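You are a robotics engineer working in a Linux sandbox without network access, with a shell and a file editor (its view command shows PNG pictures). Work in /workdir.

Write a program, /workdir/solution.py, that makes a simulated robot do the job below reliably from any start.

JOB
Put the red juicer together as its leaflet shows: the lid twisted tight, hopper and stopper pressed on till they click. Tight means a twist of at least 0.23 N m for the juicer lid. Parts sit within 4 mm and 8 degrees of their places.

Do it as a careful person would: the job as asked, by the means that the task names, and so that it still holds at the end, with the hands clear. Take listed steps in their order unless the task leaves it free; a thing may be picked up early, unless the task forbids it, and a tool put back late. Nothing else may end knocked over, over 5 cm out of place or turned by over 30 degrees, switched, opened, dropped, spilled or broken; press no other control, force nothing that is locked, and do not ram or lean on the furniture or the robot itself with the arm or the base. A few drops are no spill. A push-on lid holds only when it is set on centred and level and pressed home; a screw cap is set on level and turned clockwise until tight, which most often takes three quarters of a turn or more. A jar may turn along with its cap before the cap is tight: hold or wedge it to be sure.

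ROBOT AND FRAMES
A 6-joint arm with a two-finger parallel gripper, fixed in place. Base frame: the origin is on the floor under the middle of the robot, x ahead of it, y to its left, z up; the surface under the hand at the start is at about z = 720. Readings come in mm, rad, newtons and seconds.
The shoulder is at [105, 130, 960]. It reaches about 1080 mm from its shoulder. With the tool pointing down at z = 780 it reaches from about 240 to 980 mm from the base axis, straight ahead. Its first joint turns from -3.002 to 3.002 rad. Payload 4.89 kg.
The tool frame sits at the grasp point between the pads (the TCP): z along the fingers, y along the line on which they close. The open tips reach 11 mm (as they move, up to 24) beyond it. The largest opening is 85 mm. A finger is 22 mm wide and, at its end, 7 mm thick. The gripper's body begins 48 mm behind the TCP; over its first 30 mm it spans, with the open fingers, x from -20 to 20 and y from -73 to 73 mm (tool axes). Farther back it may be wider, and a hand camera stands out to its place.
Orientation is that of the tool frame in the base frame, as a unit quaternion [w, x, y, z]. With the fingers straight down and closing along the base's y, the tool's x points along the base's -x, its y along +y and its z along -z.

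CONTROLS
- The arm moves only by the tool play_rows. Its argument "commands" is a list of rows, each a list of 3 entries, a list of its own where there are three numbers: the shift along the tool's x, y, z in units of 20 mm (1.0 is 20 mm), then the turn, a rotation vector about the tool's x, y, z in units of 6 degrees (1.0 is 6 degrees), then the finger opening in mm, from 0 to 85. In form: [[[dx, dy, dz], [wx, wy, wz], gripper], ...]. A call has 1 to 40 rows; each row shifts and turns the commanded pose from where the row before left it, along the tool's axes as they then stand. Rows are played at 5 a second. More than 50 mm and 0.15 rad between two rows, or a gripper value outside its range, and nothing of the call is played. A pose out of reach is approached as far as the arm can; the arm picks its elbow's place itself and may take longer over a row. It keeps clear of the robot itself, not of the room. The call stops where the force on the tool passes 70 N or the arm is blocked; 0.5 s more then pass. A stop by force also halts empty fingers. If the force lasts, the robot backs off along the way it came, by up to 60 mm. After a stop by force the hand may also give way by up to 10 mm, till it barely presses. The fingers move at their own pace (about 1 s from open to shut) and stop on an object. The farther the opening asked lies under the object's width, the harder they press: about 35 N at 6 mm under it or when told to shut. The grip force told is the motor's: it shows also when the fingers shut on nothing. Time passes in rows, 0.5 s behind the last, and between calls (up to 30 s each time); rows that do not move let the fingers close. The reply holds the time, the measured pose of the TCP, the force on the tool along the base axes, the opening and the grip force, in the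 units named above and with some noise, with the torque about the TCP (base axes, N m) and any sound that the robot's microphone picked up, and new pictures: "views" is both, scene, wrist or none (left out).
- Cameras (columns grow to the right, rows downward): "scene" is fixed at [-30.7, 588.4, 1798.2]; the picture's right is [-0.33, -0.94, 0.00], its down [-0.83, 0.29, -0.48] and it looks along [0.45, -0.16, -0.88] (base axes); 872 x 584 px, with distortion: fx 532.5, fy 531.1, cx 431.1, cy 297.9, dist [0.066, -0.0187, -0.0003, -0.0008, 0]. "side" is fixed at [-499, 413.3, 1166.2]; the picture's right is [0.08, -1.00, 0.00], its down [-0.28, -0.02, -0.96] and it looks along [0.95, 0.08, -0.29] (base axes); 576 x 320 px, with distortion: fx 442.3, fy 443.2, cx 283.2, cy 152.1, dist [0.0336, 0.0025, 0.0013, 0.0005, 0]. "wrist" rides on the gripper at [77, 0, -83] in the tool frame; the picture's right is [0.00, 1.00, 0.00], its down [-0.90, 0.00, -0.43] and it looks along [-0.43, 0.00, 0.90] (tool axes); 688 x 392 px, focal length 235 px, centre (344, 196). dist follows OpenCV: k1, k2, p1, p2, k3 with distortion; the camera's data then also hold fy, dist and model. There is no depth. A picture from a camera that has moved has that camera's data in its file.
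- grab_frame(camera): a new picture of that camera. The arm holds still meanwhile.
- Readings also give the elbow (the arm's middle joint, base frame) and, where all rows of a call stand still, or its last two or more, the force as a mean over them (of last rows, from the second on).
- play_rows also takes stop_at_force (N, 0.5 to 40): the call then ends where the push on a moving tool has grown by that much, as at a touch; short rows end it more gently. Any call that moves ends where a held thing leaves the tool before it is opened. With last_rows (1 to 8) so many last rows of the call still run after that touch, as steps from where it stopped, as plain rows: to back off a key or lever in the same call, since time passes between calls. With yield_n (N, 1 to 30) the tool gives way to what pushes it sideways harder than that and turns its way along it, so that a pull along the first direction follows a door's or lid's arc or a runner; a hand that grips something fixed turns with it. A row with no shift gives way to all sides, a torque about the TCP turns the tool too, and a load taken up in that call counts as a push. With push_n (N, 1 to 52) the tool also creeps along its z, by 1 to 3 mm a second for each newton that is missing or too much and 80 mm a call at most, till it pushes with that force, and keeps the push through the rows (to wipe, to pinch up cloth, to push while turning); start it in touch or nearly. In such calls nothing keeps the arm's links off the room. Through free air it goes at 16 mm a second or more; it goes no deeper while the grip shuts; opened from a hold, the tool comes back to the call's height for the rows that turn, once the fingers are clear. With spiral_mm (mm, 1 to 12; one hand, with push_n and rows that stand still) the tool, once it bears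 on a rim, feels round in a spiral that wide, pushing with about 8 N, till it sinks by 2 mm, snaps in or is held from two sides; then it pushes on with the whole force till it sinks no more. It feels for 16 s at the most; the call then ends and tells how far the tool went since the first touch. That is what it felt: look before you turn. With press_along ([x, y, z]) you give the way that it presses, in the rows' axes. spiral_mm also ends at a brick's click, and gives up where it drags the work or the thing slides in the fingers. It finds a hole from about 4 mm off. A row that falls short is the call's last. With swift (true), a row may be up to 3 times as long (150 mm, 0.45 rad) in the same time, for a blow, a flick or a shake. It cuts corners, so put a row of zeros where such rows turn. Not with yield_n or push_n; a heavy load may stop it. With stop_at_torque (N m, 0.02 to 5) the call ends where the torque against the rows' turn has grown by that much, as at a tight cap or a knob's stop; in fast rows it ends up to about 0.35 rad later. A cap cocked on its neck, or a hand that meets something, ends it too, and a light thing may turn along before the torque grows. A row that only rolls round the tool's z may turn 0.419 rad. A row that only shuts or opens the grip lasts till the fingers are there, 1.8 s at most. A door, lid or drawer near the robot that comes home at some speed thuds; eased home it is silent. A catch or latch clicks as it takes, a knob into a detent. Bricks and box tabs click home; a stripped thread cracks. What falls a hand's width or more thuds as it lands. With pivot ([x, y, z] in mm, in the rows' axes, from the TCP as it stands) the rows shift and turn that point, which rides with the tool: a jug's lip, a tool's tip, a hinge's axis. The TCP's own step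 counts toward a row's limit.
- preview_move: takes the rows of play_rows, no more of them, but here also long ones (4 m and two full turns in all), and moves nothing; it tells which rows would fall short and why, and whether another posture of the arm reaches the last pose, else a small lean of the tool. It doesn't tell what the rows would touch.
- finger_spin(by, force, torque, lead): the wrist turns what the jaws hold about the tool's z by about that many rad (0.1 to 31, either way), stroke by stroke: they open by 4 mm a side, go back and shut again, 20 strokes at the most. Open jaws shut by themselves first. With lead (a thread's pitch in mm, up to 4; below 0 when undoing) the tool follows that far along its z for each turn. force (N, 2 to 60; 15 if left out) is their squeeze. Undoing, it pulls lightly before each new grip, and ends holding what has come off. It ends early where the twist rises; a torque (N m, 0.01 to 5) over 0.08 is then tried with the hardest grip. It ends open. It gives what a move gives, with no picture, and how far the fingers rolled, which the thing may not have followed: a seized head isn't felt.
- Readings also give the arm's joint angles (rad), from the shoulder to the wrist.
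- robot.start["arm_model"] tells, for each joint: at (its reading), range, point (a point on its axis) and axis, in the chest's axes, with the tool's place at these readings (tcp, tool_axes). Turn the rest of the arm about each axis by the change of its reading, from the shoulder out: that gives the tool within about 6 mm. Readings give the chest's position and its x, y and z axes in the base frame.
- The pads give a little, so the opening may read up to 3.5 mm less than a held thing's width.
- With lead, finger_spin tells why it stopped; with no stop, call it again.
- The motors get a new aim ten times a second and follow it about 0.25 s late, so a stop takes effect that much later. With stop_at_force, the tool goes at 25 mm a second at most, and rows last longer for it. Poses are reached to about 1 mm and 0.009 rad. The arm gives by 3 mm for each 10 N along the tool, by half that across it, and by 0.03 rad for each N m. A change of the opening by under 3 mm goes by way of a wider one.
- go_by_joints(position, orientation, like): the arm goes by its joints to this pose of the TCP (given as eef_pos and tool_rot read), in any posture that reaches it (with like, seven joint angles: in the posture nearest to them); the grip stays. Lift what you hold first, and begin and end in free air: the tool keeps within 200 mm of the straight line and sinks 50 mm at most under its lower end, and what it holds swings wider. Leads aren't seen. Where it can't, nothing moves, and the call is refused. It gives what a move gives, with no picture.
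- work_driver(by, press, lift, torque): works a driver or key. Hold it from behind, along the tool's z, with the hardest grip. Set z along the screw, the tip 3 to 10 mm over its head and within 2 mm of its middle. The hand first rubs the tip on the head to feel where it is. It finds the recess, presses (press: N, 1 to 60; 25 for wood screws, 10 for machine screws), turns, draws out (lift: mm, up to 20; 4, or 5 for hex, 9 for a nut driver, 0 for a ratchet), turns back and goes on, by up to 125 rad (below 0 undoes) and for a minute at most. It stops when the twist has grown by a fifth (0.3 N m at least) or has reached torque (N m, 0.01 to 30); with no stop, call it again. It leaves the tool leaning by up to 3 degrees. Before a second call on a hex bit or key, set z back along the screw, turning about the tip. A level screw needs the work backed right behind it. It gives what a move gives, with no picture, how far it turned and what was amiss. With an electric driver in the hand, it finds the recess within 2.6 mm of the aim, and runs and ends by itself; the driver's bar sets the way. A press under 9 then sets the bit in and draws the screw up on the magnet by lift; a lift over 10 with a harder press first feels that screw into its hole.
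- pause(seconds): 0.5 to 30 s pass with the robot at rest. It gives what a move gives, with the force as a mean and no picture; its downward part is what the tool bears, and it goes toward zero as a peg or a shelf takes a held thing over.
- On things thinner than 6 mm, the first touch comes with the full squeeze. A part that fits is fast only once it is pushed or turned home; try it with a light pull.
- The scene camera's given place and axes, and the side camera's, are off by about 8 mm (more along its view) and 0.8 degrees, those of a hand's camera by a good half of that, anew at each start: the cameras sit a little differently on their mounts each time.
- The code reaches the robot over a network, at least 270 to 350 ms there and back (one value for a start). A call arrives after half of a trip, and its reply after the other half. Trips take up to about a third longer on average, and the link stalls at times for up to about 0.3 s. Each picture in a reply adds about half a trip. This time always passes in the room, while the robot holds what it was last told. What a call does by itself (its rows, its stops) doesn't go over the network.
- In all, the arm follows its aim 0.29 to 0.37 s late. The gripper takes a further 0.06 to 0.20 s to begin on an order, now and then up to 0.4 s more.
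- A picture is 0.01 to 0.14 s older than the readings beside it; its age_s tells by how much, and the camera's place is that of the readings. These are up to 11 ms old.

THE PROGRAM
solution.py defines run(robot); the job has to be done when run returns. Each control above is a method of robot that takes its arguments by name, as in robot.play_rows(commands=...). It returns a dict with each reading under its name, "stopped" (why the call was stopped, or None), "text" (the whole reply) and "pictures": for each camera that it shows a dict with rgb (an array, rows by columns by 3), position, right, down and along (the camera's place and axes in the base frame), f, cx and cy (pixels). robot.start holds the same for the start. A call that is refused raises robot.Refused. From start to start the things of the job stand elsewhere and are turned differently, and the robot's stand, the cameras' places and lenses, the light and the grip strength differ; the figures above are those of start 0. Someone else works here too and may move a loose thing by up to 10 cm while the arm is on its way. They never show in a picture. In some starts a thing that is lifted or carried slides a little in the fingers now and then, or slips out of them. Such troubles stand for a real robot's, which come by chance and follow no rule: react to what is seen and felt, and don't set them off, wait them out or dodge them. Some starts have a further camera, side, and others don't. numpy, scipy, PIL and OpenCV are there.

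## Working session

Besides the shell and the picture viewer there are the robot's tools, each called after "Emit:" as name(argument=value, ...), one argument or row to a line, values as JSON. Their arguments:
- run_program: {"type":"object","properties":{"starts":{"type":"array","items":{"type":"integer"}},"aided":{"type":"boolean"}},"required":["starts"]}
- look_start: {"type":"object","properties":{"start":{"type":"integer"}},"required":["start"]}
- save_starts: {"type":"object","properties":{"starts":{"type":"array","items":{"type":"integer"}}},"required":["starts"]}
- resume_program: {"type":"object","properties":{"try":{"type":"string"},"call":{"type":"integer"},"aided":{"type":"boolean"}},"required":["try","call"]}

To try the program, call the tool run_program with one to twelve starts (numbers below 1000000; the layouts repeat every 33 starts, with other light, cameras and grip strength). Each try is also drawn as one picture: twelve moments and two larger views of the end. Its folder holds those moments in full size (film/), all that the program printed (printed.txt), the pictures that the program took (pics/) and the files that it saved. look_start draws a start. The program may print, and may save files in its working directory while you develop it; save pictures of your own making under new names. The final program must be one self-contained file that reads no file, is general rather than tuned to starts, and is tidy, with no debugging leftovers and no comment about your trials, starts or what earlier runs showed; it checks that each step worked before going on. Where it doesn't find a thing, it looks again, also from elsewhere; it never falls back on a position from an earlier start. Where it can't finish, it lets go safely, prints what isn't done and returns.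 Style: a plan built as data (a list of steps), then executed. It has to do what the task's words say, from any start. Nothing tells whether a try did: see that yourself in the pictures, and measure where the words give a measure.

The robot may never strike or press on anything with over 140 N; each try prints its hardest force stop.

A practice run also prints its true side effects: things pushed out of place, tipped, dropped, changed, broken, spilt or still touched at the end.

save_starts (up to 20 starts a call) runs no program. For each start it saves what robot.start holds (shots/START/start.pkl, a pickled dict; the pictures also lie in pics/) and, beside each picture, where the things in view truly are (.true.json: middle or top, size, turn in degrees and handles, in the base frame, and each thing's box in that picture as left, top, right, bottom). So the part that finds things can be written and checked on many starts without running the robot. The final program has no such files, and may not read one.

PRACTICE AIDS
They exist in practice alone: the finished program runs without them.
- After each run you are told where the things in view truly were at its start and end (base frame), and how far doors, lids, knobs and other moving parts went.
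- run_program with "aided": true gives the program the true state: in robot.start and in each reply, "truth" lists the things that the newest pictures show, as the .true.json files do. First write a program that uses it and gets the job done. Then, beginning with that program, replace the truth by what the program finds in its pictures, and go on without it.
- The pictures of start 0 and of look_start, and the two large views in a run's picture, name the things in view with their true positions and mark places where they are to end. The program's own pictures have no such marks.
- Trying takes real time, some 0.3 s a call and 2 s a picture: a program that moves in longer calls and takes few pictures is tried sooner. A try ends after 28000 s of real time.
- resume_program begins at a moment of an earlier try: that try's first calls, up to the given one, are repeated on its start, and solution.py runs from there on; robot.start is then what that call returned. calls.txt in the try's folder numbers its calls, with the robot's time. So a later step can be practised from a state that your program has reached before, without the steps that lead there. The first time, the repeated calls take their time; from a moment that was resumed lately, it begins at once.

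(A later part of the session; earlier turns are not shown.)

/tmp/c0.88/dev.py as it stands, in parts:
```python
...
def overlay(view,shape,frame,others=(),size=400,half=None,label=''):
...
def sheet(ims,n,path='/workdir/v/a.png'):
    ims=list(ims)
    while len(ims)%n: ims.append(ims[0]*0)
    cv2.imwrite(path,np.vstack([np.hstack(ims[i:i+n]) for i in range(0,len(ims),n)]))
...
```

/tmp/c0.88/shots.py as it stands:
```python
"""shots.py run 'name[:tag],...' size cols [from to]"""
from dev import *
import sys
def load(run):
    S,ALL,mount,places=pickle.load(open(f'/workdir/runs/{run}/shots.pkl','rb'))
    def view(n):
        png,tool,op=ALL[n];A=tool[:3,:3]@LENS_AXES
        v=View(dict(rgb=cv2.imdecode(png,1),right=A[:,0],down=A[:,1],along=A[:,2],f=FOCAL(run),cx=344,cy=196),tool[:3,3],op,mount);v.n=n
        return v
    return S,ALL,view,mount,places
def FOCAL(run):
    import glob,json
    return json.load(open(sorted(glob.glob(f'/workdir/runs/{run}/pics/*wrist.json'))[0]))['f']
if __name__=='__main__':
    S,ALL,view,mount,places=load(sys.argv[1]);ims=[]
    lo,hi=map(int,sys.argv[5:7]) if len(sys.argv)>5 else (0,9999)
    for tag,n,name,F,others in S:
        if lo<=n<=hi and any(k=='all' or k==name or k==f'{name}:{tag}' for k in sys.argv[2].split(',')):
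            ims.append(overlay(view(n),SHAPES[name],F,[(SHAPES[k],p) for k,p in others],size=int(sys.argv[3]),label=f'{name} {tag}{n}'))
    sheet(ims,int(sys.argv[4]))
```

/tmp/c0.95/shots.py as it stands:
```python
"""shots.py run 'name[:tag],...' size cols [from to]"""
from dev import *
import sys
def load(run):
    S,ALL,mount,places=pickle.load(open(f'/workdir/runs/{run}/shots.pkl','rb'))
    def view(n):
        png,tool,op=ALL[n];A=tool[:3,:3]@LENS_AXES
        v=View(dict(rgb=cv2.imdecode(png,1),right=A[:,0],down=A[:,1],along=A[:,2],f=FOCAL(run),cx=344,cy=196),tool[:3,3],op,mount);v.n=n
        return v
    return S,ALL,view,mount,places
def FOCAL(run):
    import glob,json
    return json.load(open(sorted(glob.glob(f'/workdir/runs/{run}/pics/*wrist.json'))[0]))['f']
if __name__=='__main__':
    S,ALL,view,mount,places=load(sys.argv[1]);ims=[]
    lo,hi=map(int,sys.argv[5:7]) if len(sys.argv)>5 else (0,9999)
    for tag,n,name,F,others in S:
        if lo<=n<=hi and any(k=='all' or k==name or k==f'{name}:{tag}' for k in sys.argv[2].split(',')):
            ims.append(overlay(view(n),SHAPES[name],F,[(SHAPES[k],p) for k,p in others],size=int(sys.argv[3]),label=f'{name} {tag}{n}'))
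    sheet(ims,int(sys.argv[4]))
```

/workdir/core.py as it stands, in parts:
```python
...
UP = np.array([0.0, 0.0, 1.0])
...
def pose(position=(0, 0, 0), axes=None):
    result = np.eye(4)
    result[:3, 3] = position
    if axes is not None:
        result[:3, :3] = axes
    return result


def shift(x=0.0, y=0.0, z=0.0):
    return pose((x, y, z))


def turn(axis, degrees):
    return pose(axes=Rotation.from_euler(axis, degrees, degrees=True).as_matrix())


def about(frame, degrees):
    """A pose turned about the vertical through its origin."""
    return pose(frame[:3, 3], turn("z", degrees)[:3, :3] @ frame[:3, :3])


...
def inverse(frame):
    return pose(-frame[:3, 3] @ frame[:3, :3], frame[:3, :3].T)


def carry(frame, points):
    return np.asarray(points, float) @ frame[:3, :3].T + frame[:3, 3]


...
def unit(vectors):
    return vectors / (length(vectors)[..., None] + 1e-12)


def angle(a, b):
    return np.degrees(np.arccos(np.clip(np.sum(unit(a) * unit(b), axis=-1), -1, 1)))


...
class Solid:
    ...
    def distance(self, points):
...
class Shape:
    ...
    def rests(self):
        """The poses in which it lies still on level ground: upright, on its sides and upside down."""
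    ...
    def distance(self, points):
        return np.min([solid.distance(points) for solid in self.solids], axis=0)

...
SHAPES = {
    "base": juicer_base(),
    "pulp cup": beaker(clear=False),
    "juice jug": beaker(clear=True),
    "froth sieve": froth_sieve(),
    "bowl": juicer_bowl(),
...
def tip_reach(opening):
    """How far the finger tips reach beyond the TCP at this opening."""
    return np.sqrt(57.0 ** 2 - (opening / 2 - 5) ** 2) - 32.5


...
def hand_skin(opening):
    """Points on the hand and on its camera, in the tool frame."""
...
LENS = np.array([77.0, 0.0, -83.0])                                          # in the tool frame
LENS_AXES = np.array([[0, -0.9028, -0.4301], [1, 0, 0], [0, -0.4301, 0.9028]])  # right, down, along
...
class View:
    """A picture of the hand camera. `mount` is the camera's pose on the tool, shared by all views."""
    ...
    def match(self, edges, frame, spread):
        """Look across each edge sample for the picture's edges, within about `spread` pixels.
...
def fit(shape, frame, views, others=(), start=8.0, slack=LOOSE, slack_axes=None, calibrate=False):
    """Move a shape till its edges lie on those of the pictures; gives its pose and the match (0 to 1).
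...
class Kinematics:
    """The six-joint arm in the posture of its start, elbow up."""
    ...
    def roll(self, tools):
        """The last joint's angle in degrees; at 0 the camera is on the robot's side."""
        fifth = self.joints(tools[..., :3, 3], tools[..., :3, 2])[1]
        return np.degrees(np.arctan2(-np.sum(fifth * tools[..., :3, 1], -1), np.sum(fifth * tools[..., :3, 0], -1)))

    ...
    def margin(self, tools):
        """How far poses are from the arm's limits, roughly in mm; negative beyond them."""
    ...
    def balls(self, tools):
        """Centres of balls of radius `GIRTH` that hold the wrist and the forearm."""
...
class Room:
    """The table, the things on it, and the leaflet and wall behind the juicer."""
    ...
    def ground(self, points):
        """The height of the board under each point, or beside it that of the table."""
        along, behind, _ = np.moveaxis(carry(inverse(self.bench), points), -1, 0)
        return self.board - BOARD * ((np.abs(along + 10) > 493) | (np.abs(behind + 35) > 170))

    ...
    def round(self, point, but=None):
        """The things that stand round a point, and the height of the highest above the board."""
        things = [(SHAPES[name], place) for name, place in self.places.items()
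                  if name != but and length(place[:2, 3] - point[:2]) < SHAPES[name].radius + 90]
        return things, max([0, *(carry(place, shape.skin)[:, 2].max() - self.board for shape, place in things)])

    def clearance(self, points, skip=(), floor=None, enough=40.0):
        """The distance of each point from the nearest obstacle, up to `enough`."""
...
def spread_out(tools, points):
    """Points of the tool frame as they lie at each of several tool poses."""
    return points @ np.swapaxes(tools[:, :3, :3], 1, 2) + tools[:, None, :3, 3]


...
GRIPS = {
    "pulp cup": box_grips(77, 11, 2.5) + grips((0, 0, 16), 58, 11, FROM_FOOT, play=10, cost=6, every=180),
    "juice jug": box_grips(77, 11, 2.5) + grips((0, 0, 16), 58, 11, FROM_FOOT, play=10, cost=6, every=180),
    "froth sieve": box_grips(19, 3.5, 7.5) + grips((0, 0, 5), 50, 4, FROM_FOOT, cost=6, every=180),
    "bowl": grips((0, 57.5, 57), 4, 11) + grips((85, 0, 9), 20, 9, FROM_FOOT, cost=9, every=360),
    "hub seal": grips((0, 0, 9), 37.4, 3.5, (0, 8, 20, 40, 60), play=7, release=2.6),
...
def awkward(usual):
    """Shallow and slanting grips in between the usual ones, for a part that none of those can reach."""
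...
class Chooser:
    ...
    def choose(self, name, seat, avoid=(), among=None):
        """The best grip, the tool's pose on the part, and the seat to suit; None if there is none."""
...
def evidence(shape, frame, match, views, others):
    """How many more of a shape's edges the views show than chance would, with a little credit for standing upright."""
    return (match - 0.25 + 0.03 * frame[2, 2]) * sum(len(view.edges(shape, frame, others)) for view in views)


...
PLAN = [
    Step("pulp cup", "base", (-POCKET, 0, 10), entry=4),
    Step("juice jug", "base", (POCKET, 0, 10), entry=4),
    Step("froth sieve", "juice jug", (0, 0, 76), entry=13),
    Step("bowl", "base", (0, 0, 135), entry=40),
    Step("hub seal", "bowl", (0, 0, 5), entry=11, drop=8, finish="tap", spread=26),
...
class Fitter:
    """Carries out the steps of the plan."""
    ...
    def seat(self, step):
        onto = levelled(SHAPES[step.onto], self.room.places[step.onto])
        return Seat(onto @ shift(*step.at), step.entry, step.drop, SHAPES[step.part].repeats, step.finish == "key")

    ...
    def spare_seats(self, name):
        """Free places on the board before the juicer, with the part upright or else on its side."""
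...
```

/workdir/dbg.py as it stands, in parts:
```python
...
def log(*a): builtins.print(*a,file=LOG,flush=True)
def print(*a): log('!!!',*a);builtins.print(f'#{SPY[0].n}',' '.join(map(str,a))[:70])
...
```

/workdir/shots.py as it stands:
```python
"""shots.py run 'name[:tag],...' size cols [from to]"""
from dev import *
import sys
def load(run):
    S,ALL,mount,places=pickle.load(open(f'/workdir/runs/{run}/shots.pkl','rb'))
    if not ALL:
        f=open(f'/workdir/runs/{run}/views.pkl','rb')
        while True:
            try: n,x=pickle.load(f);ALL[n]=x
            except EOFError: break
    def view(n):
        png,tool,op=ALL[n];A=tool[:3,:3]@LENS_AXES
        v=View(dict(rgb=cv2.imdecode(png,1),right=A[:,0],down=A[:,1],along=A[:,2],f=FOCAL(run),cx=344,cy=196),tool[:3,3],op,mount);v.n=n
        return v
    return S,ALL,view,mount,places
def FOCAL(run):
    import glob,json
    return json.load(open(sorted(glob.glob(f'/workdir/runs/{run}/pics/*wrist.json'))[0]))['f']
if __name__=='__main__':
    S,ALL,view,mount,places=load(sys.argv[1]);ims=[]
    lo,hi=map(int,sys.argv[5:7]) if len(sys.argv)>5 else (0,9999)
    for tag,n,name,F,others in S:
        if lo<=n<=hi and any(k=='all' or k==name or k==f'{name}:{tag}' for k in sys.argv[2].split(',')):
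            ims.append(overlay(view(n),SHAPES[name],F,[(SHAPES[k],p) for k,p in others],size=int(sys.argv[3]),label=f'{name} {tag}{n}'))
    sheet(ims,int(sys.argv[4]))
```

View /workdir/v/s161.png

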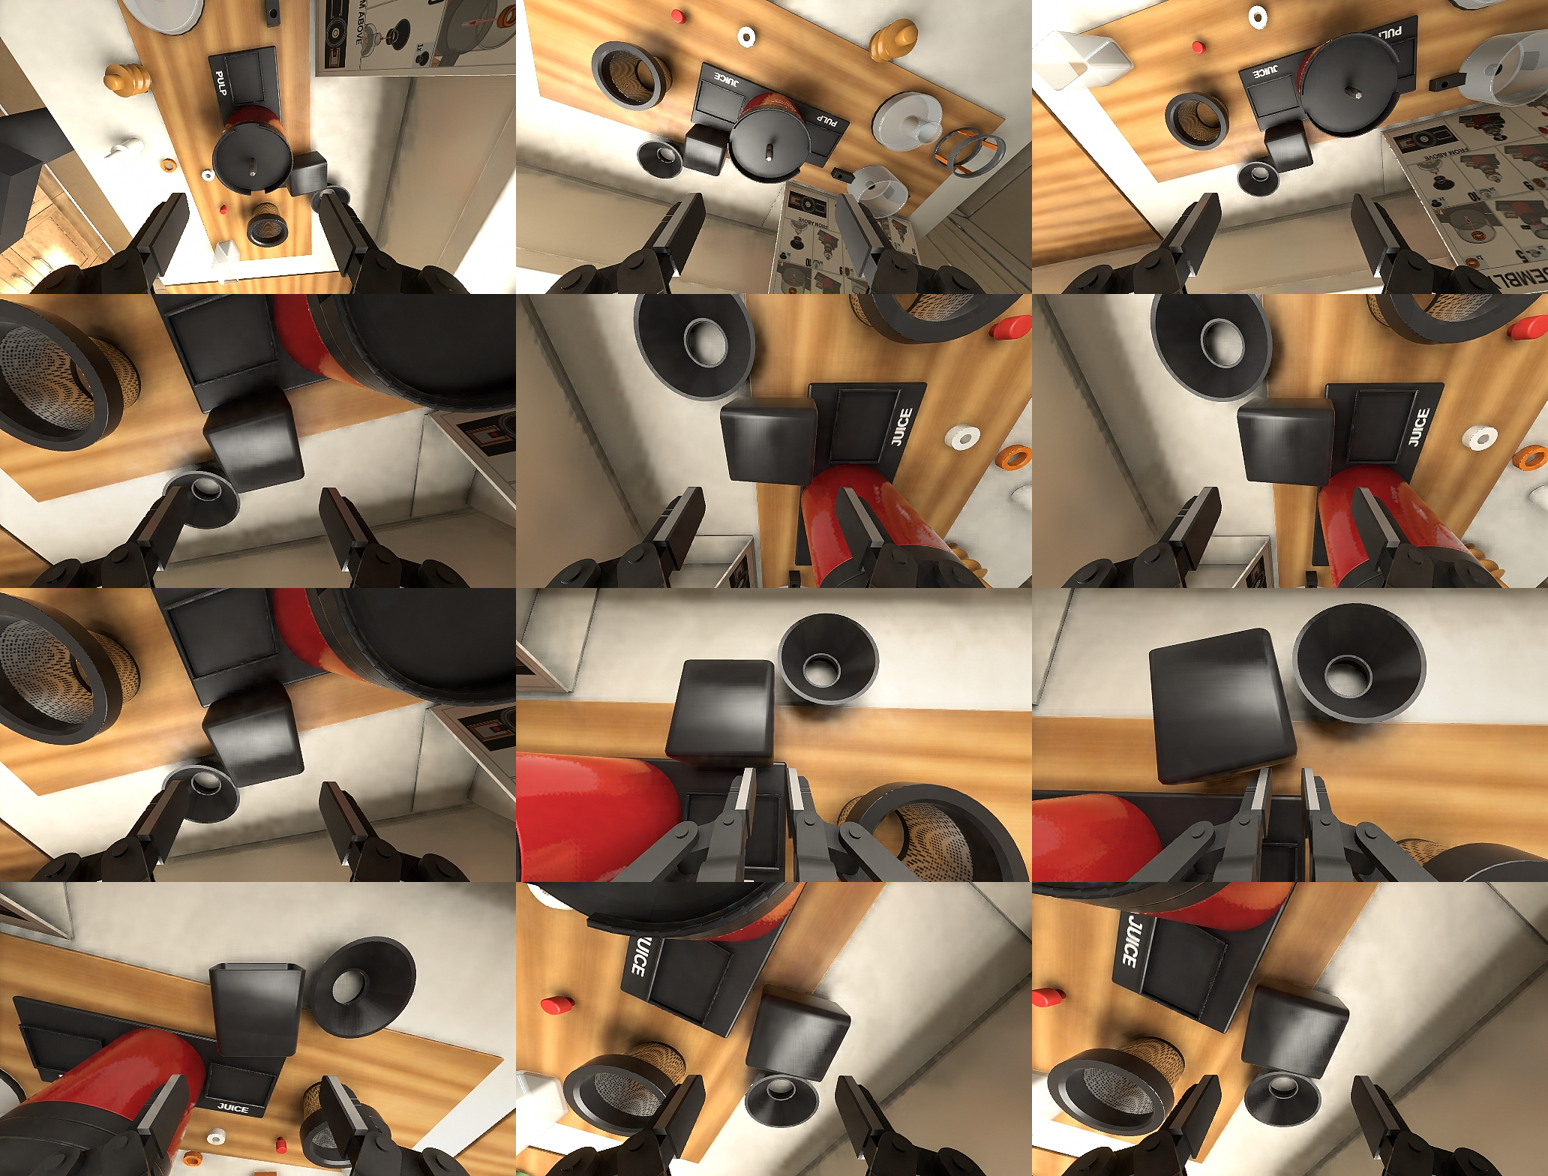

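```bash
cd /workdir && cat dev.py | head -70; cat runs/025_start161/pics/043_wrist.json; grep -n "pulp cup\|calibrate" runs/027_start161/log.txt | head -40
```

```text
from core import *
import pickle
def overlay(view,shape,frame,others=(),size=400,half=None,label=''):
    e=view.edges(shape,frame,others)
    c=view.project(carry(frame,shape.middle)[None])[0]
    d=length(view.camera[:3,3]-carry(frame,shape.middle))
    half=half or max(22,1.25*shape.reach/d*235); k=size/2/half
    M=np.array([[k,0,size/2-k*c[0]],[0,k,size/2-k*c[1]]])
    im=cv2.warpAffine(view.rgb[...,::-1],M,(size,size),flags=cv2.INTER_CUBIC); im=(255*(im/255)**.75).astype(np.uint8)
    if len(e)>4:
        w=view.match(e,frame,.9)[3]
        for p,x in zip(view.project(carry(frame,e[:,:3])),w):
            q=M@[*p,1]; cv2.circle(im,(int(q[0]*8),int(q[1]*8)),9,(0,255,0) if x>.35 else (255,0,255),-1,cv2.LINE_AA,3)
    cv2.putText(im,label,(2,14),0,.5,(0,0,0),3);cv2.putText(im,label,(2,14),0,.5,(0,255,255),1)
    return im
def sheet(ims,n,path='/workdir/v/a.png'):
    ims=list(ims)
    while len(ims)%n: ims.append(ims[0]*0)
    cv2.imwrite(path,np.vstack([np.hstack(ims[i:i+n]) for i in range(0,len(ims),n)]))
def desc(T): return f"{T[0,3]:.1f},{T[1,3]:.1f},{T[2,3]:.1f} y{heading(T[:3,0]):.1f} t{angle(T[:3,2],UP):.1f}"
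{"position": [618.3, 462.6, 946.9], "right": [-0.4837, 0.8752, 0.0019], "down": [0.7888, 0.435, 0.4342], "along": [0.3793, 0.2115, -0.9008], "f": 235.2, "cx": 344.0, "cy": 196.0, "age_s": 0.041}8:calibrate True 543.8,506.8,733.3 y-46 t0.5 536.2,507.8,728.1 y-45 t0.0 [1.5,-6.8,5.1]r[0.0,0.3,-0.4]
19:search_round pulp cup [644. 461. 787.] 200 True 638.4,455.4,742.6 y151 t10.4
20:survey (320, 4, 2) pulp cup 638.4,455.4,742.6 y151 t10.4; juice jug 717.7,120.7,727.7 y-33 t0.5; froth sieve 499.3,138.3,719.7 y61 t0.7; bowl 363.1,773.1,727.4 y-45 t0.2; hub seal 416.3,298.2,719.2 y-45 t1.4; wiper frame 146.1,751.1,726.5 y-45 t0.3; strainer 715.7,325.6,727.4 y-45 t0.1; auger 277.1,457.1,724.3 y-45 t10.8; lid 265.3,623.0,727.0 y-45 t0.3; hopper 802.5,483.2,719.5 y-45 t0.2; pusher 325.7,304.0,719.8 y-45 t0.2; packing ring 511.8,342.0,727.3 y-45 t0.8; stopper 604.7,269.5,727.0 y-45 t2.1
21:===== pulp cup
24:measure pulp cup 638.2,455.2,744.0 y151 t10.7 0.62
25:pick pulp cup w58 pitch0 roll-122
27:measure pulp cup 638.4,455.0,744.1 y151 t10.5 0.64
46:measure pulp cup 454.8,589.2,738.3 y-45 t0.0 0.58
47:SITS pulp cup True [-0.1  0.1  0.2] tilt 0.0 yaw 0.1 click False
48:SITS pulp cup True [-0.1  0.1  0.2] tilt 0.0 yaw 0.1 click False
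383:===== pulp cup
386:measure pulp cup 455.4,589.1,737.6 y-45 t0.0 0.68
387:SITS pulp cup True [ 0.3  0.4 -0.5] tilt 0.0 yaw -0.5 click False
388:SITS pulp cup True [ 0.3  0.4 -0.5] tilt 0.0 yaw -0.5 click False
389:SITS pulp cup True [ 0.3  0.4 -0.5] tilt 0.0 yaw -0.5 click False
```

```bash
cd /workdir && cat > t49.py <<'EOF'
from dev import *
import json,sys
from shots import load
S,ALL,_,mount,places=load('026_start161')
def V(n,op=85):
    j=json.load(open(f'runs/025_start161/pics/{n:03d}_wrist.json'))
    A=np.array([j['right'],j['down'],j['along']]).T
    R=A@LENS_AXES.T
    p=np.array(j['position'])-R@LENS
    return View(dict(j,rgb=cv2.imread(f'runs/025_start161/pics/{n:03d}_wrist.png')[...,::-1].copy()),p,op,mount)
sh=SHAPES['pulp cup']
others=[(SHAPES['base'],places['base']),(SHAPES['hopper'],shift(802.5,483.2,719.5))]
ims=[]
true=shift(703,520,757)@turn('z',-31)@turn('x',-90)@shift(*-sh.middle)
for ns in [(43,45),(46,47),(55,57),(54,),(54,55),(58,59),(65,67),(69,71),(79,80)]:
    vs=[V(n) for n in ns];out=[]
    for tw in (np.eye(4),turn('x',180)):
        g=true@shift(*sh.middle)@tw@shift(*-sh.middle)
        f,s=fit(sh,g,vs,others,6)
        out.append((round(s,2),round(evidence(sh,f,s,vs,others)),np.round(carry(f,sh.middle)).tolist(),np.round(f[:3,2],2).tolist()))
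        if ns in[(43,45),(54,55)]: ims+=[overlay(v,sh,f,others,380) for v in vs]
    print(ns,*out)
sheet(ims,4)
EOF
python3 t49.py
```

```text
(43, 45) (np.float64(0.22), -11, [702.0, 519.0, 759.0], [0.71, 0.71, 0.01]) (np.float64(0.2), -25, [704.0, 521.0, 760.0], [-0.67, -0.73, -0.11])
(46, 47) (np.float64(0.2), -16, [704.0, 521.0, 760.0], [0.7, 0.72, 0.05]) (np.float64(0.21), -18, [704.0, 521.0, 761.0], [-0.68, -0.73, -0.09])
(55, 57) (np.float64(0.61), 132, [703.0, 521.0, 758.0], [0.51, 0.86, 0.0]) (np.float64(0.62), 173, [703.0, 521.0, 758.0], [-0.51, -0.86, 0.0])
(54,) (np.float64(0.75), 130, [702.0, 521.0, 757.0], [0.51, 0.86, 0.02]) (np.float64(0.72), 89, [702.0, 521.0, 757.0], [-0.51, -0.86, -0.02])
(54, 55) (np.float64(0.68), 198, [702.0, 521.0, 758.0], [0.52, 0.86, 0.01]) (np.float64(0.66), 187, [703.0, 521.0, 758.0], [-0.51, -0.86, -0.01])
(58, 59) (np.float64(0.65), 195, [702.0, 520.0, 757.0], [0.52, 0.86, 0.02]) (np.float64(0.7), 156, [702.0, 520.0, 757.0], [-0.51, -0.86, -0.01])
(65, 67) (np.float64(0.55), 121, [702.0, 521.0, 759.0], [0.52, 0.86, 0.01]) (np.float64(0.54), 106, [703.0, 521.0, 758.0], [-0.52, -0.85, 0.01])
(69, 71) (np.float64(0.64), 197, [702.0, 521.0, 757.0], [0.52, 0.85, 0.02]) (np.float64(0.69), 155, [702.0, 520.0, 757.0], [-0.51, -0.86, -0.02])
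(79, 80) (np.float64(0.6), 152, [703.0, 520.0, 758.0], [0.51, 0.86, 0.0]) (np.float64(0.58), 126, [703.0, 521.0, 758.0], [-0.51, -0.86, 0.01])
```

View /workdir/v/a.png

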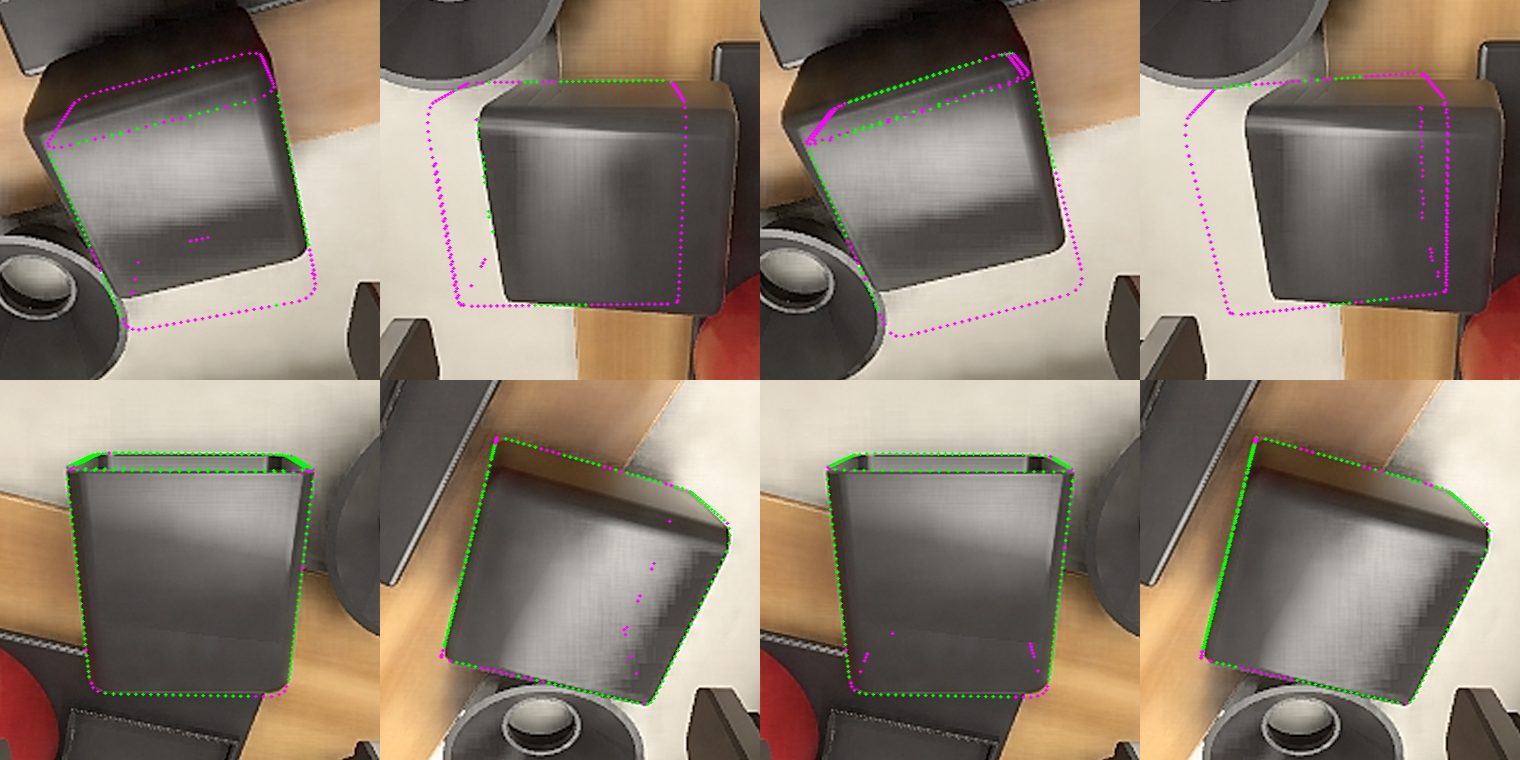

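```bash
cd /workdir && python3 - <<'EOF'
from PIL import Image,ImageDraw
ns=['058','059','062','064','065','067','069','071','073','074','076','079','080','081','084','086']
W=Image.new('RGB',(400*4,228*4))
for i,n in enumerate(ns):
    m=Image.open(f'runs/025_start161/pics/{n}_wrist.png').resize((400,228));ImageDraw.Draw(m).text((3,3),n,fill='yellow');W.paste(m,((i%4)*400,(i//4)*228))
W.save('v/s161.png')
EOF
ls runs/025_start161/pics/*wrist.png | wc -l
```

```text
54
```

View /workdir/v/s161.png

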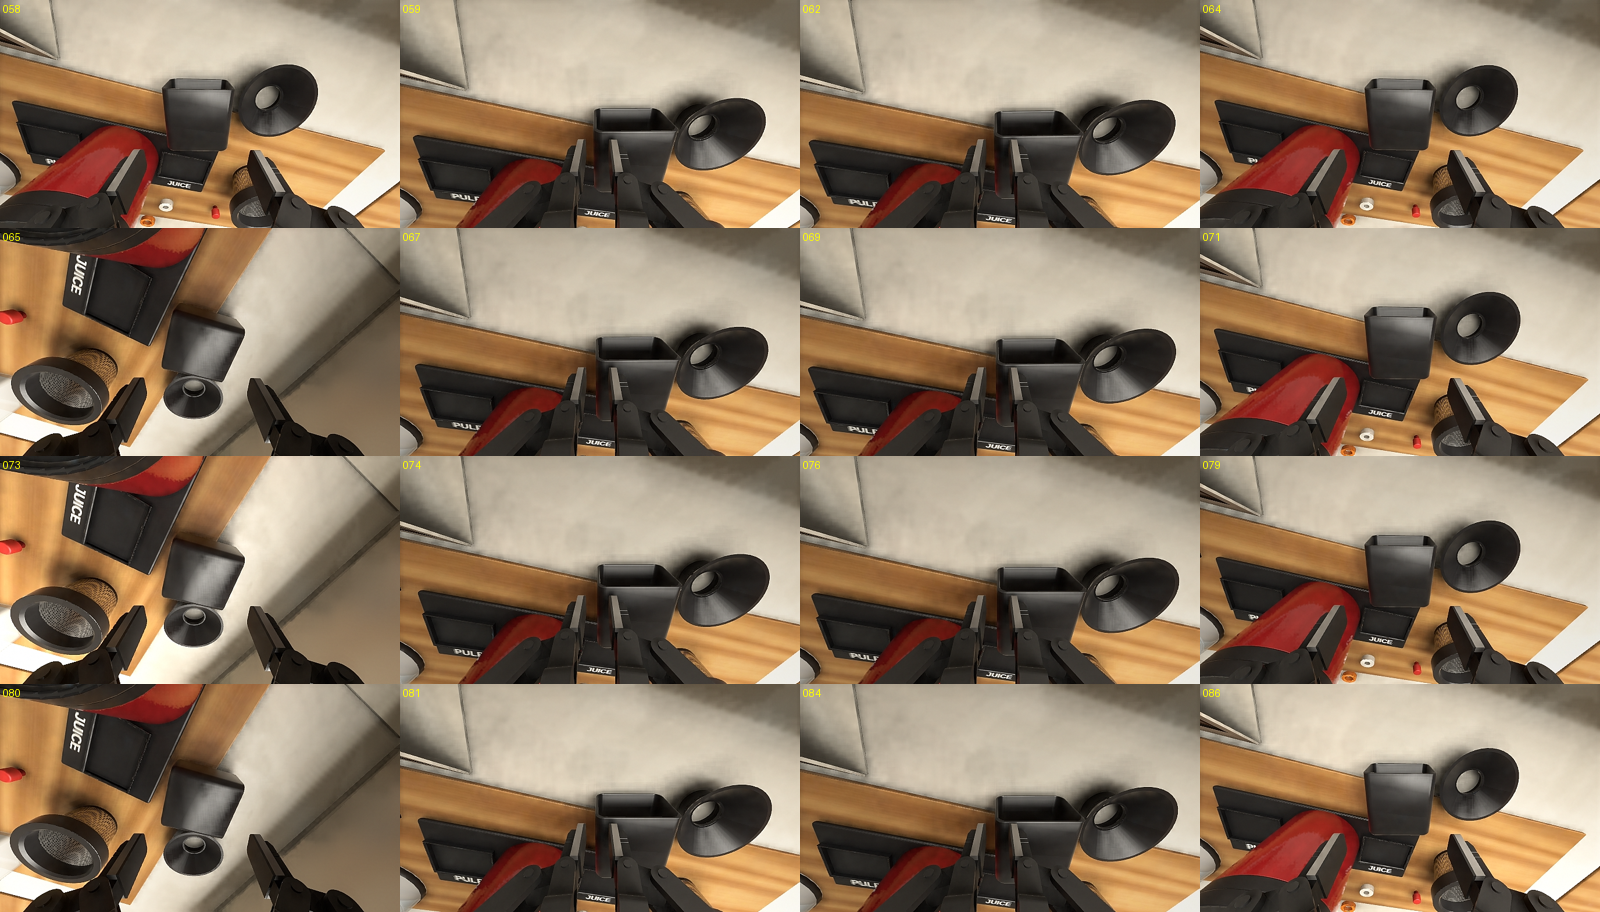

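```bash
cd /workdir && cat > t50.py <<'EOF'
from dev import *
import json,sys
from shots import load
S,ALL,_,mount,places=load('026_start161')
start=pickle.load(open('shots/29/start.pkl','rb'))
kin=Kinematics(start)
room=Room();room.bench=places['base'] if places['base'][:3,1]@unit(places['base'][:3,3]*(1,1,0))>0 else about(places['base'],180)
room.places={'base':places['base'],'hopper':shift(802.5,483.2,719.5),'strainer':shift(715.7,325.6,727.4)}
cup=shift(703,520.5,757.5)@turn('z',-31)@turn('x',-90)@shift(*-SHAPES['pulp cup'].middle)
def T(n):
    j=json.load(open(f'runs/025_start161/pics/{n:03d}_wrist.json'))
    A=np.array([j['right'],j['down'],j['along']]).T
    R=Rotation.from_matrix(A@LENS_AXES.T).as_matrix()
    return pose(np.array(j['position'])-R@LENS,R)
for n in (49,52,59,62,67,69,74,76,81,84,88,91):
    t=T(n);h=carry(t,hand_skin(20));b=kin.balls(t[None])[0]
    hb=carry(inverse(room.bench),h);bb=carry(inverse(room.bench),b)
    print(n,np.round(t[:3,3]),'z',np.round(t[:3,2],2),'x',np.round(t[:3,0],2),'incup',np.round(carry(inverse(cup),t[:3,3])),'roll',round(kin.roll(t)),'margin',round(kin.margin(t)),'hand gap',room.clearance(h,floor=720).min().round(1),'minz',h[:,2].min().round(),'behind',hb[:,1].max().round(),'cupgap',SHAPES['pulp cup'].distance(carry(inverse(cup),h)).min().round(1),'balls',np.round(room.clearance(b,enough=200)-50))
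print(np.round(bb))
EOF
python3 t50.py; cat runs/025_start161/printed.txt | head -20; ls runs/025_start161 runs/025_start161/film
```

```text
49 [670. 426. 816.] z [ 0.4   0.44 -0.81] x [0.57 0.58 0.59] incup [ 21. -59. -54.] roll 158 margin 39 hand gap 25.7 minz 790.0 behind 78.0 cupgap 32.4 balls [150. 125.  98. 128. 125. 130. 150. 150. 150. 150. 150. 150. 150. 150.
 150.]
52 [690. 446. 777.] z [ 0.41  0.44 -0.8 ] x [0.57 0.57 0.6 ] incup [ 27. -20. -26.] roll 160 margin 34 hand gap 9.0 minz 751.0 behind 105.0 cupgap -0.5 balls [115.  88.  65.  89.  88.  97. 126. 132. 138. 138. 150. 150. 150. 150.
 150.]
59 [686. 568. 819.] z [ 0.02 -0.01 -1.  ] x [0.52 0.86 0.  ] incup [-39. -61.  76.] roll 154 margin 50 hand gap 40.0 minz 794.0 behind 251.0 cupgap 8.0 balls [129. 112.  99. 144. 124. 112. 127. 145. 150. 150. 150. 150. 150. 150.
 150.]
62 [685. 568. 811.] z [ 0.02 -0.   -1.  ] x [0.52 0.85 0.01] incup [-40. -54.  76.] roll 155 margin 48 hand gap 40.0 minz 786.0 behind 251.0 cupgap 0.5 balls [127. 110. 100. 137. 116. 104. 120. 137. 150. 150. 150. 150. 150. 150.
 150.]
67 [684. 569. 818.] z [ 0.02 -0.   -1.  ] x [0.52 0.86 0.01] incup [-42. -61.  76.] roll 155 margin 49 hand gap 40.0 minz 793.0 behind 251.0 cupgap 7.5 balls [130. 113.  97. 142. 123. 111. 125. 143. 150. 150. 150. 150. 150. 150.
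 150.]
69 [684. 569. 811.] z [ 0.02 -0.   -1.  ] x [0.52 0.86 0.01] incup [-42. -54.  76.] roll 155 margin 49 hand gap 40.0 minz 787.0 behind 250.0 cupgap 0.5 balls [127. 111.  97. 136. 116. 104. 119. 137. 150. 150. 150. 150. 150. 150.
 150.]
74 [682. 569. 819.] z [ 0.02  0.   -1.  ] x [0.51 0.86 0.01] incup [-43. -62.  75.] roll 154 margin 50 hand gap 40.0 minz 795.0 behind 249.0 cupgap 8.6 balls [133. 116. 100. 142. 123. 111. 126. 144. 150. 150. 150. 150. 150. 150.
 150.]
76 [683. 570. 811.] z [ 0.01  0.01 -1.  ] x [0.51 0.86 0.01] incup [-43. -54.  76.] roll 154 margin 50 hand gap 40.0 minz 787.0 behind 250.0 cupgap 0.5 balls [128. 111.  99. 136. 116. 104. 120. 137. 150. 150. 150. 150. 150. 150.
 150.]
81 [685. 569. 817.] z [ 0. -0. -1.] x [0.51 0.86 0.  ] incup [-41. -60.  77.] roll 154 margin 51 hand gap 40.0 minz 793.0 behind 252.0 cupgap 6.5 balls [126. 110. 101. 145. 125. 113. 128. 145. 150. 150. 150. 150. 150. 150.
 150.]
84 [685. 569. 811.] z [ 0.01  0.   -1.  ] x [0.51 0.86 0.  ] incup [-40. -54.  77.] roll 154 margin 50 hand gap 40.0 minz 787.0 behind 253.0 cupgap 0.5 balls [124. 108. 101. 139. 119. 106. 123. 139. 150. 150. 150. 150. 150. 150.
 150.]
88 [683. 571. 818.] z [ 0.02  0.   -1.  ] x [0.52 0.86 0.02] incup [-43. -60.  77.] roll 155 margin 49 hand gap 40.0 minz 793.0 behind 251.0 cupgap 7.0 balls [131. 114.  98. 141. 121. 109. 124. 142. 150. 150. 150. 150. 150. 150.
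 150.]
91 [683. 571. 811.] z [ 0.02  0.   -1.  ] x [0.52 0.86 0.01] incup [-43. -53.  77.] roll 155 margin 49 hand gap 40.0 minz 786.0 behind 251.0 cupgap 0.0 balls [128. 111.  97. 135. 115. 103. 118. 136. 149. 150. 150. 150. 150. 150.
 150.]
[[  56.  143.  347.]
 [  57.  144.  310.]
 [  57.  145.  275.]
 [  48.  104.  324.]
 [  40.   65.  323.]
 [  32.   24.  322.]
 [  76.   38.  323.]
 [ 115.   30.  323.]
 [ 154.   22.  323.]
 [ 191.   14.  323.]
 [ 153.  -21.  338.]
 [ 145.  -63.  354.]
 [ 137. -104.  369.]
 [ 128. -146.  384.]
 [ 120. -187.  400.]]
the arm was stopped on its way (stopped in row 22: the held thing left the tool; the commanded pose is now the measured one)
the pulp cup is no longer where it was
the fingers met something on their way to the pulp cup
the fingers met something on their way to the pulp cup
the fingers met something on their way to the pulp cup
the fingers met something on their way to the pulp cup
the fingers met something on their way to the pulp cup
Giving up: the fingers met something on their way to the pulp cup.
Not done: pulp cup, juice jug, froth sieve, bowl, hub seal, wiper frame, strainer, auger, lid, hopper, pusher, stopper
runs/025_start161:
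calls.txt
film
film.png
pics
printed.txt
solution.py

runs/025_start161/film:
00_0s.png
01_30s.png
02_51s.png
03_67s.png
04_106s.png
05_120s.png
06_154s.png
07_173s.png
08_198s.png
09_223s.png
10_266s.png
11_293s.png
```

```bash
cd /workdir && cat > t51.py <<'EOF'
from core import *
import time
def gap(name,g):
    h=hand_skin(g.opening)
    tools=np.array([g.frame@shift(z=-b) for b in range(0,49,3)])
    return SHAPES[name].distance(spread_out(tools,h)).min()
for name,gs in GRIPS.items():
    print(name)
    import itertools
    for key,grp in itertools.groupby(gs,key=lambda g:(g.width,g.opening,tuple(np.round(carry(g.frame,(0,0,tip_reach(g.width)-6))/30)*0))):
        out=[]
        for g in grp:
            out.append(f"{angle(g.frame[:3,2],-UP):.0f}:{gap(name,g):.1f}")
        print('   w',key[0],' '.join(out))
    t=time.time();a=np.array([gap(name,g) for g in awkward(gs)]);print('   awkward',len(a),'bad',(a<0).sum(),'<-2',(a<-2).sum(),round(time.time()-t,1),'s')
EOF
python3 t51.py
```

```text
pulp cup
   w 58 90:9.7 75:8.8 60:9.6 45:10.0 30:10.0 15:10.0 0:10.0 15:10.0 30:10.0 45:10.0 60:9.6 75:8.8 90:9.7
   w 2.5 90:-1.0 90:-1.0 75:-1.0 75:-1.0 60:-1.0 60:-1.0 45:-0.5 45:-0.5 30:6.2 30:6.2 15:9.0 15:9.0 0:9.0 0:9.0 15:9.0 15:9.0 30:6.2 30:6.2 45:-0.5 45:-0.5 60:-1.0 60:-1.0 75:-1.0 75:-1.0 90:-1.0 90:-1.0 90:-1.0 90:-1.0 75:-1.0 75:-1.0 60:-1.0 60:-1.0 45:1.0 45:1.0 30:9.0 30:9.0 15:9.0 15:9.0 0:9.0 0:9.0 15:9.0 15:9.0 30:9.0 30:9.0 45:1.0 45:1.0 60:-1.0 60:-1.0 75:-1.0 75:-1.0 90:-1.0 90:-1.0
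   w 58 150:10.0 135:10.0 120:9.0 105:8.8 90:9.7 75:6.4 75:6.4 90:9.7 105:8.8 120:9.0 135:10.0 150:10.0
   awkward 543 bad 260 <-2 0 1.7 s
juice jug
   w 58 90:9.7 75:8.8 60:9.6 45:10.0 30:10.0 15:10.0 0:10.0 15:10.0 30:10.0 45:10.0 60:9.6 75:8.8 90:9.7
   w 2.5 90:-1.0 90:-1.0 75:-1.0 75:-1.0 60:-1.0 60:-1.0 45:-0.5 45:-0.5 30:6.2 30:6.2 15:9.0 15:9.0 0:9.0 0:9.0 15:9.0 15:9.0 30:6.2 30:6.2 45:-0.5 45:-0.5 60:-1.0 60:-1.0 75:-1.0 75:-1.0 90:-1.0 90:-1.0 90:-1.0 90:-1.0 75:-1.0 75:-1.0 60:-1.0 60:-1.0 45:1.0 45:1.0 30:9.0 30:9.0 15:9.0 15:9.0 0:9.0 0:9.0 15:9.0 15:9.0 30:9.0 30:9.0 45:1.0 45:1.0 60:-1.0 60:-1.0 75:-1.0 75:-1.0 90:-1.0 90:-1.0
   w 58 150:10.0 135:10.0 120:9.0 105:8.8 90:9.7 75:6.4 75:6.4 90:9.7 105:8.8 120:9.0 135:10.0 150:10.0
   awkward 543 bad 260 <-2 0 1.7 s
froth sieve
   w 58 90:9.8 75:10.0 60:10.0 45:10.0 30:10.0 15:10.0 0:10.0 15:10.0 30:10.0 45:10.0 60:10.0 75:10.0 90:9.8
   w 7.5 90:-3.0 90:-3.0 75:-3.5 75:-3.5 60:-1.5 60:-1.5 45:3.8 45:3.8 30:7.7 30:7.7 15:9.0 15:9.0 0:9.0 0:9.0 15:9.0 15:9.0 30:7.7 30:7.7 45:3.8 45:3.8 60:-1.5 60:-1.5 75:-3.5 75:-3.5 90:-3.0 90:-3.0 90:-3.0 90:-3.0 75:-3.5 75:-3.5 60:0.5 60:0.5 45:9.0 45:9.0 30:9.0 30:9.0 15:9.0 15:9.0 0:9.0 0:9.0 15:9.0 15:9.0 30:9.0 30:9.0 45:9.0 45:9.0 60:0.5 60:0.5 75:-3.5 75:-3.5 90:-3.0 90:-3.0
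   w 50 150:6.4 135:5.2 120:5.0 105:5.0 90:5.0 75:5.0 75:5.0 90:5.0 105:5.0 120:5.0 135:5.2 150:6.4
   awkward 543 bad 176 <-2 152 1.6 s
bowl
   w 4 90:-1.5 90:-1.5 75:-1.5 75:-1.5 60:-1.5 60:-1.5 45:-1.5 45:-1.5 30:5.5 30:5.5 15:7.2 15:7.2 0:8.0 0:8.0 15:7.2 15:7.2 30:5.5 30:5.5 45:-1.5 45:-1.5 60:-1.5 60:-1.5 75:-1.5 75:-1.5 90:-1.5 90:-1.5
   w 20 150:9.0 150:9.0 135:1.0 135:-7.0 120:-2.0 120:-13.0 105:-13.0 105:-10.5 90:-8.5 90:-8.5 75:-13.5 75:-13.0 75:9.0 75:9.0 90:9.0 90:9.0 105:9.0 105:9.0 120:9.0 120:9.0 135:9.0 135:9.0 150:9.0 150:9.0
   awkward 450 bad 278 <-2 76 2.1 s
hub seal
   w 37.4 60:7.0 40:7.0 20:7.0 8:7.0 0:7.0 8:7.0 20:7.0 40:7.0 60:7.0
   awkward 27 bad 0 <-2 0 0.1 s
wiper frame
   w 6 90:-2.5 90:-2.5 75:-2.5 75:-2.5 60:-1.5 60:-1.5 45:4.0 45:4.0 30:6.5 30:6.5 15:7.4 15:7.4 0:7.9 0:7.9 15:7.4 15:7.4 30:6.5 30:6.5 45:4.0 45:4.0 60:-1.5 60:-1.5 75:-2.5 75:-2.5 90:-2.5 90:-2.5
   awkward 234 bad 112 <-2 92 0.9 s
strainer
   w 13.5 90:-6.2 90:-6.2 75:-6.2 75:-6.2 60:-4.0 60:-4.0 45:3.9 45:3.9 30:6.3 30:6.3 15:7.2 15:7.2 0:7.7 0:7.7 15:7.2 15:7.2 30:6.3 30:6.3 45:3.9 45:3.9 60:-4.0 60:-4.0 75:-6.2 75:-6.2 90:-6.2 90:-6.2
   w 4 150:2.2 150:2.2 135:-1.0 135:-1.0 120:-1.2 120:-1.2 105:-1.2 105:-1.2 90:-1.1 90:-1.1 75:-1.2 75:-1.2 75:-1.2 75:-1.2 90:-1.1 90:-1.1 105:-1.2 105:-1.2 120:-1.2 120:-1.2 135:-1.0 135:-1.0 150:2.2 150:2.2
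   awkward 450 bad 304 <-2 100 1.4 s
auger
   w 26 10:5.3 0:6.9 10:5.3 75:2.5 60:3.0 45:4.0 30:6.2 20:7.8 20:7.8 30:6.2 45:4.0 60:3.0 75:2.5
   w 57 150:9.0 135:9.0 120:9.0 105:9.0 90:9.0 75:9.0 60:9.0 45:9.0 45:9.0 60:9.0 75:9.0 90:9.0 105:9.0 120:9.0 135:9.0 150:9.0
   awkward 165 bad 0 <-2 0 0.5 s
lid
   w 46 90:9.0 75:9.0 60:9.0 45:9.0 30:9.0 15:9.0 0:9.0 15:9.0 30:9.0 45:9.0 60:9.0 75:9.0 90:9.0
   w 3 150:5.4 150:5.4 135:-1.5 135:-1.5 120:-1.5 120:-1.5 105:-1.5 105:-1.5 90:-1.5 90:-1.5 75:-1.5 75:-1.5 75:-1.5 75:-1.5 90:-1.5 90:-1.5 105:-1.5 105:-1.5 120:-1.5 120:-1.5 135:-1.5 135:-1.5 150:5.4 150:5.4
   awkward 255 bad 180 <-2 0 0.8 s
hopper
   w 4 69:2.0 69:2.0 57:6.6 57:6.6 48:7.6 48:7.6 45:8.0 45:8.0 48:7.6 48:7.6 57:6.6 57:6.6 69:2.0 69:2.0
   w 54 150:8.7 135:7.3 120:6.6 105:6.3 90:6.6 75:3.5 75:3.5 90:6.6 105:6.3 120:6.6 135:7.3 150:8.7
   awkward 162 bad 26 <-2 0 0.5 s
pusher
   w 26 90:9.0 75:8.5 60:7.4 45:7.4 30:8.5 15:9.0 0:9.0 15:9.0 30:8.5 45:7.4 60:7.4 75:8.5 90:9.0
   w 36 150:8.9 135:7.5 120:7.1 105:7.5 90:8.3 75:7.1 60:5.4 45:4.5 45:4.5 60:5.4 75:7.1 90:8.3 105:7.5 120:7.1 135:7.5 150:8.9
   w 36 150:7.0 135:7.0 120:7.0 105:7.0 90:7.0 75:7.0 75:7.0 90:7.0 105:7.0 120:7.0 135:7.0 150:7.0
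   awkward 201 bad 0 <-2 0 0.6 s
stopper
   w 18.6 75:7.0 60:7.0 48:7.0 36:7.0 24:7.0 12:7.0 0:7.0 12:7.0 24:7.0 36:7.0 48:7.0 60:7.0 75:7.0 150:7.0 135:7.0 120:7.0 105:7.0 90:7.0 75:7.0 75:7.0 90:7.0 105:7.0 120:7.0 135:7.0 150:7.0
   awkward 225 bad 0 <-2 0 0.7 s
```

```bash
cd /workdir && python3 - <<'EOF'
import glob,re,collections
R=collections.defaultdict(collections.Counter)
for p in sorted(glob.glob('runs/0[12]*/log.txt')):
    L=open(p).read().split('\n')
    for i,l in enumerate(L):
        m=re.match(r'pick (.*) w([\d.]+) pitch(\d+)',l)
        if m:
            res='?'
            for k in L[i+1:i+16]:
                if k.startswith('inhand'): res='ok';break
                if k.startswith('!!!'): res=' '.join(k.split()[1:4]) if 'fingers' in k else 'other';break
            if int(m[3])>=40 or res.startswith('the fing'): R[(m[1],float(m[2]),int(m[3]))][res+('' if res in('ok','other') else ' '+p.split('/')[1])]+=1
for k in sorted(R): print(k,dict(R[k]))
EOF
```

```text
('auger', 26.0, 45) {'ok': 1}
('auger', 26.0, 75) {'ok': 1}
('auger', 57.0, 75) {'ok': 1}
('hopper', 4.0, 45) {'ok': 132, 'other': 6}
('hub seal', 37.4, 0) {'the fingers missed 016_start86': 2, 'the fingers missed 017_start83': 1}
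('hub seal', 37.4, 65) {'ok': 1}
('pulp cup', 2.5, 45) {'ok': 3}
('pulp cup', 2.5, 60) {'ok': 1}
('pulp cup', 58.0, 60) {'the fingers missed 015_start59': 1}
('pulp cup', 58.0, 120) {'other': 1}
('pusher', 26.0, 45) {'ok': 13, 'other': 5}
('pusher', 26.0, 60) {'ok': 8}
('pusher', 26.0, 75) {'other': 1, 'ok': 4}
('pusher', 26.0, 90) {'other': 1, 'ok': 7}
('pusher', 36.0, 90) {'ok': 4}
('pusher', 36.0, 100) {'ok': 3}
('pusher', 36.0, 105) {'ok': 1}
('stopper', 18.6, 75) {'ok': 2}
('stopper', 18.6, 90) {'ok': 1}
('strainer', 13.5, 60) {'other': 1, 'the fingers met 021_start112': 1, 'ok': 1}
```

```bash
cd /workdir && nproc && cat > t52.py <<'EOF'
import sys,glob,pickle,collections,copy
from multiprocessing import Pool
import core
from core import *
class Rob:
    Refused=Exception
    def __init__(s,st): s.start=st
START=pickle.load(open('shots/3/start.pkl','rb'))
def scenes():
    out=[]
    for p in sorted(glob.glob('runs/02[34]_*/shots.pkl')):
        S=pickle.load(open(p,'rb'))[0]
        for tag,n,name,F,others in S:
            d=dict(others);d[name]=F
            if all(s.part in d for s in PLAN): out.append(d);break
    return out
def clears(name,g):
    tools=np.array([g.frame@shift(z=-b) for b in range(0,49,4)])
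    return SHAPES[name].distance(spread_out(tools,hand_skin(g.opening))).min()>0
def state(d,name,rest,rng):
    f=Fitter(Rob(START));r=f.room;r.places=dict(d)
    b=d['base'];r.bench=b if b[:3,1]@unit(b[:3,3]*(1,1,0))>0 else about(b,180)
    for st in PLAN:
        if st.part==name: break
        r.places[st.part]=f.seat(st).frame
    f.left=PLAN[PLAN.index(st):]
    a,z=d[name][:2,3],f.seat(st).frame[:2,3];sh=SHAPES[name];del r.places[name]
    for _ in range(300):
        p=a+rng.uniform()*(z-a)+rng.normal(0,60,2)
        F=shift(*p,0)@turn('z',rng.uniform(0,360))@shift(*-carry(rest,sh.middle)[:2])@rest
        F=shift(z=r.ground(carry(F,sh.skin)).max())@F
        if r.clearance(carry(F,sh.skin),floor=-np.inf).min()>1: break
    r.places[name]=F
    return f,st
def one(job):
    name,ri,si,seed,variant=job
    rest=SHAPES[name].rests()[ri]
    f,st=state(SC[si],name,rest,np.random.default_rng([seed,si,ri]))
    gs=VAR[variant][name];aw=AW[variant][name]
    c=f.chooser.choose(name,f.seat(st),(),gs);how='direct'
    if not c:
        for how,among in (('aside',gs),('awk',aw)):
            c=next(filter(None,(f.chooser.choose(name,s,(),among) for s in f.spare_seats(name))),None)
            if c: break
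    if not c: return job,'none',None
    return job,(how if clears(name,c[0]) else 'SELF'),(c[0].width,round(angle(c[0].frame[:3,2],-UP)))
SC=scenes();VAR={};AW={}
def variant(key,table,filt=True):
    VAR[key]={n:[g for g in gs if not filt or clears(n,g)] for n,gs in table.items()}
    AW[key]={n:[g for g in awkward(gs) if not filt or clears(n,g)] for n,gs in VAR[key].items()}
def go(names,keys,seeds=1,count=24):
    jobs=[(n,ri,si,s,k) for n in names for ri in range(1,len(SHAPES[n].rests())) for k in keys for si in range(count) for s in range(seeds)]
    R=collections.defaultdict(collections.Counter);G=collections.defaultdict(collections.Counter)
    with Pool(4) as P:
        for job,how,g in P.imap(one,jobs,4): R[job[0],job[1],job[4]][how]+=1;G[job[0],job[1],job[4]][g]+=1
    for k in R: print(k,'lean',round(angle(SHAPES[k[0]].rests()[k[1]][:3,2],UP)),'xz',round(abs(SHAPES[k[0]].rests()[k[1]][2,0]),1),dict(R[k]),G[k].most_common(4),flush=True)
if __name__=='__main__':
    names=['pulp cup','froth sieve','bowl','wiper frame','strainer','lid','hopper']
    T={n:GRIPS[n] for n in names}
    variant('old',T,False);variant('filt',T)
    go(names,['old','filt'],count=16)
EOF
export OMP_NUM_THREADS=1; time timeout 560 python3 t52.py
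```

```text
2
real	9m20.011s
user	0m5.351s
sys	0m0.461s
```

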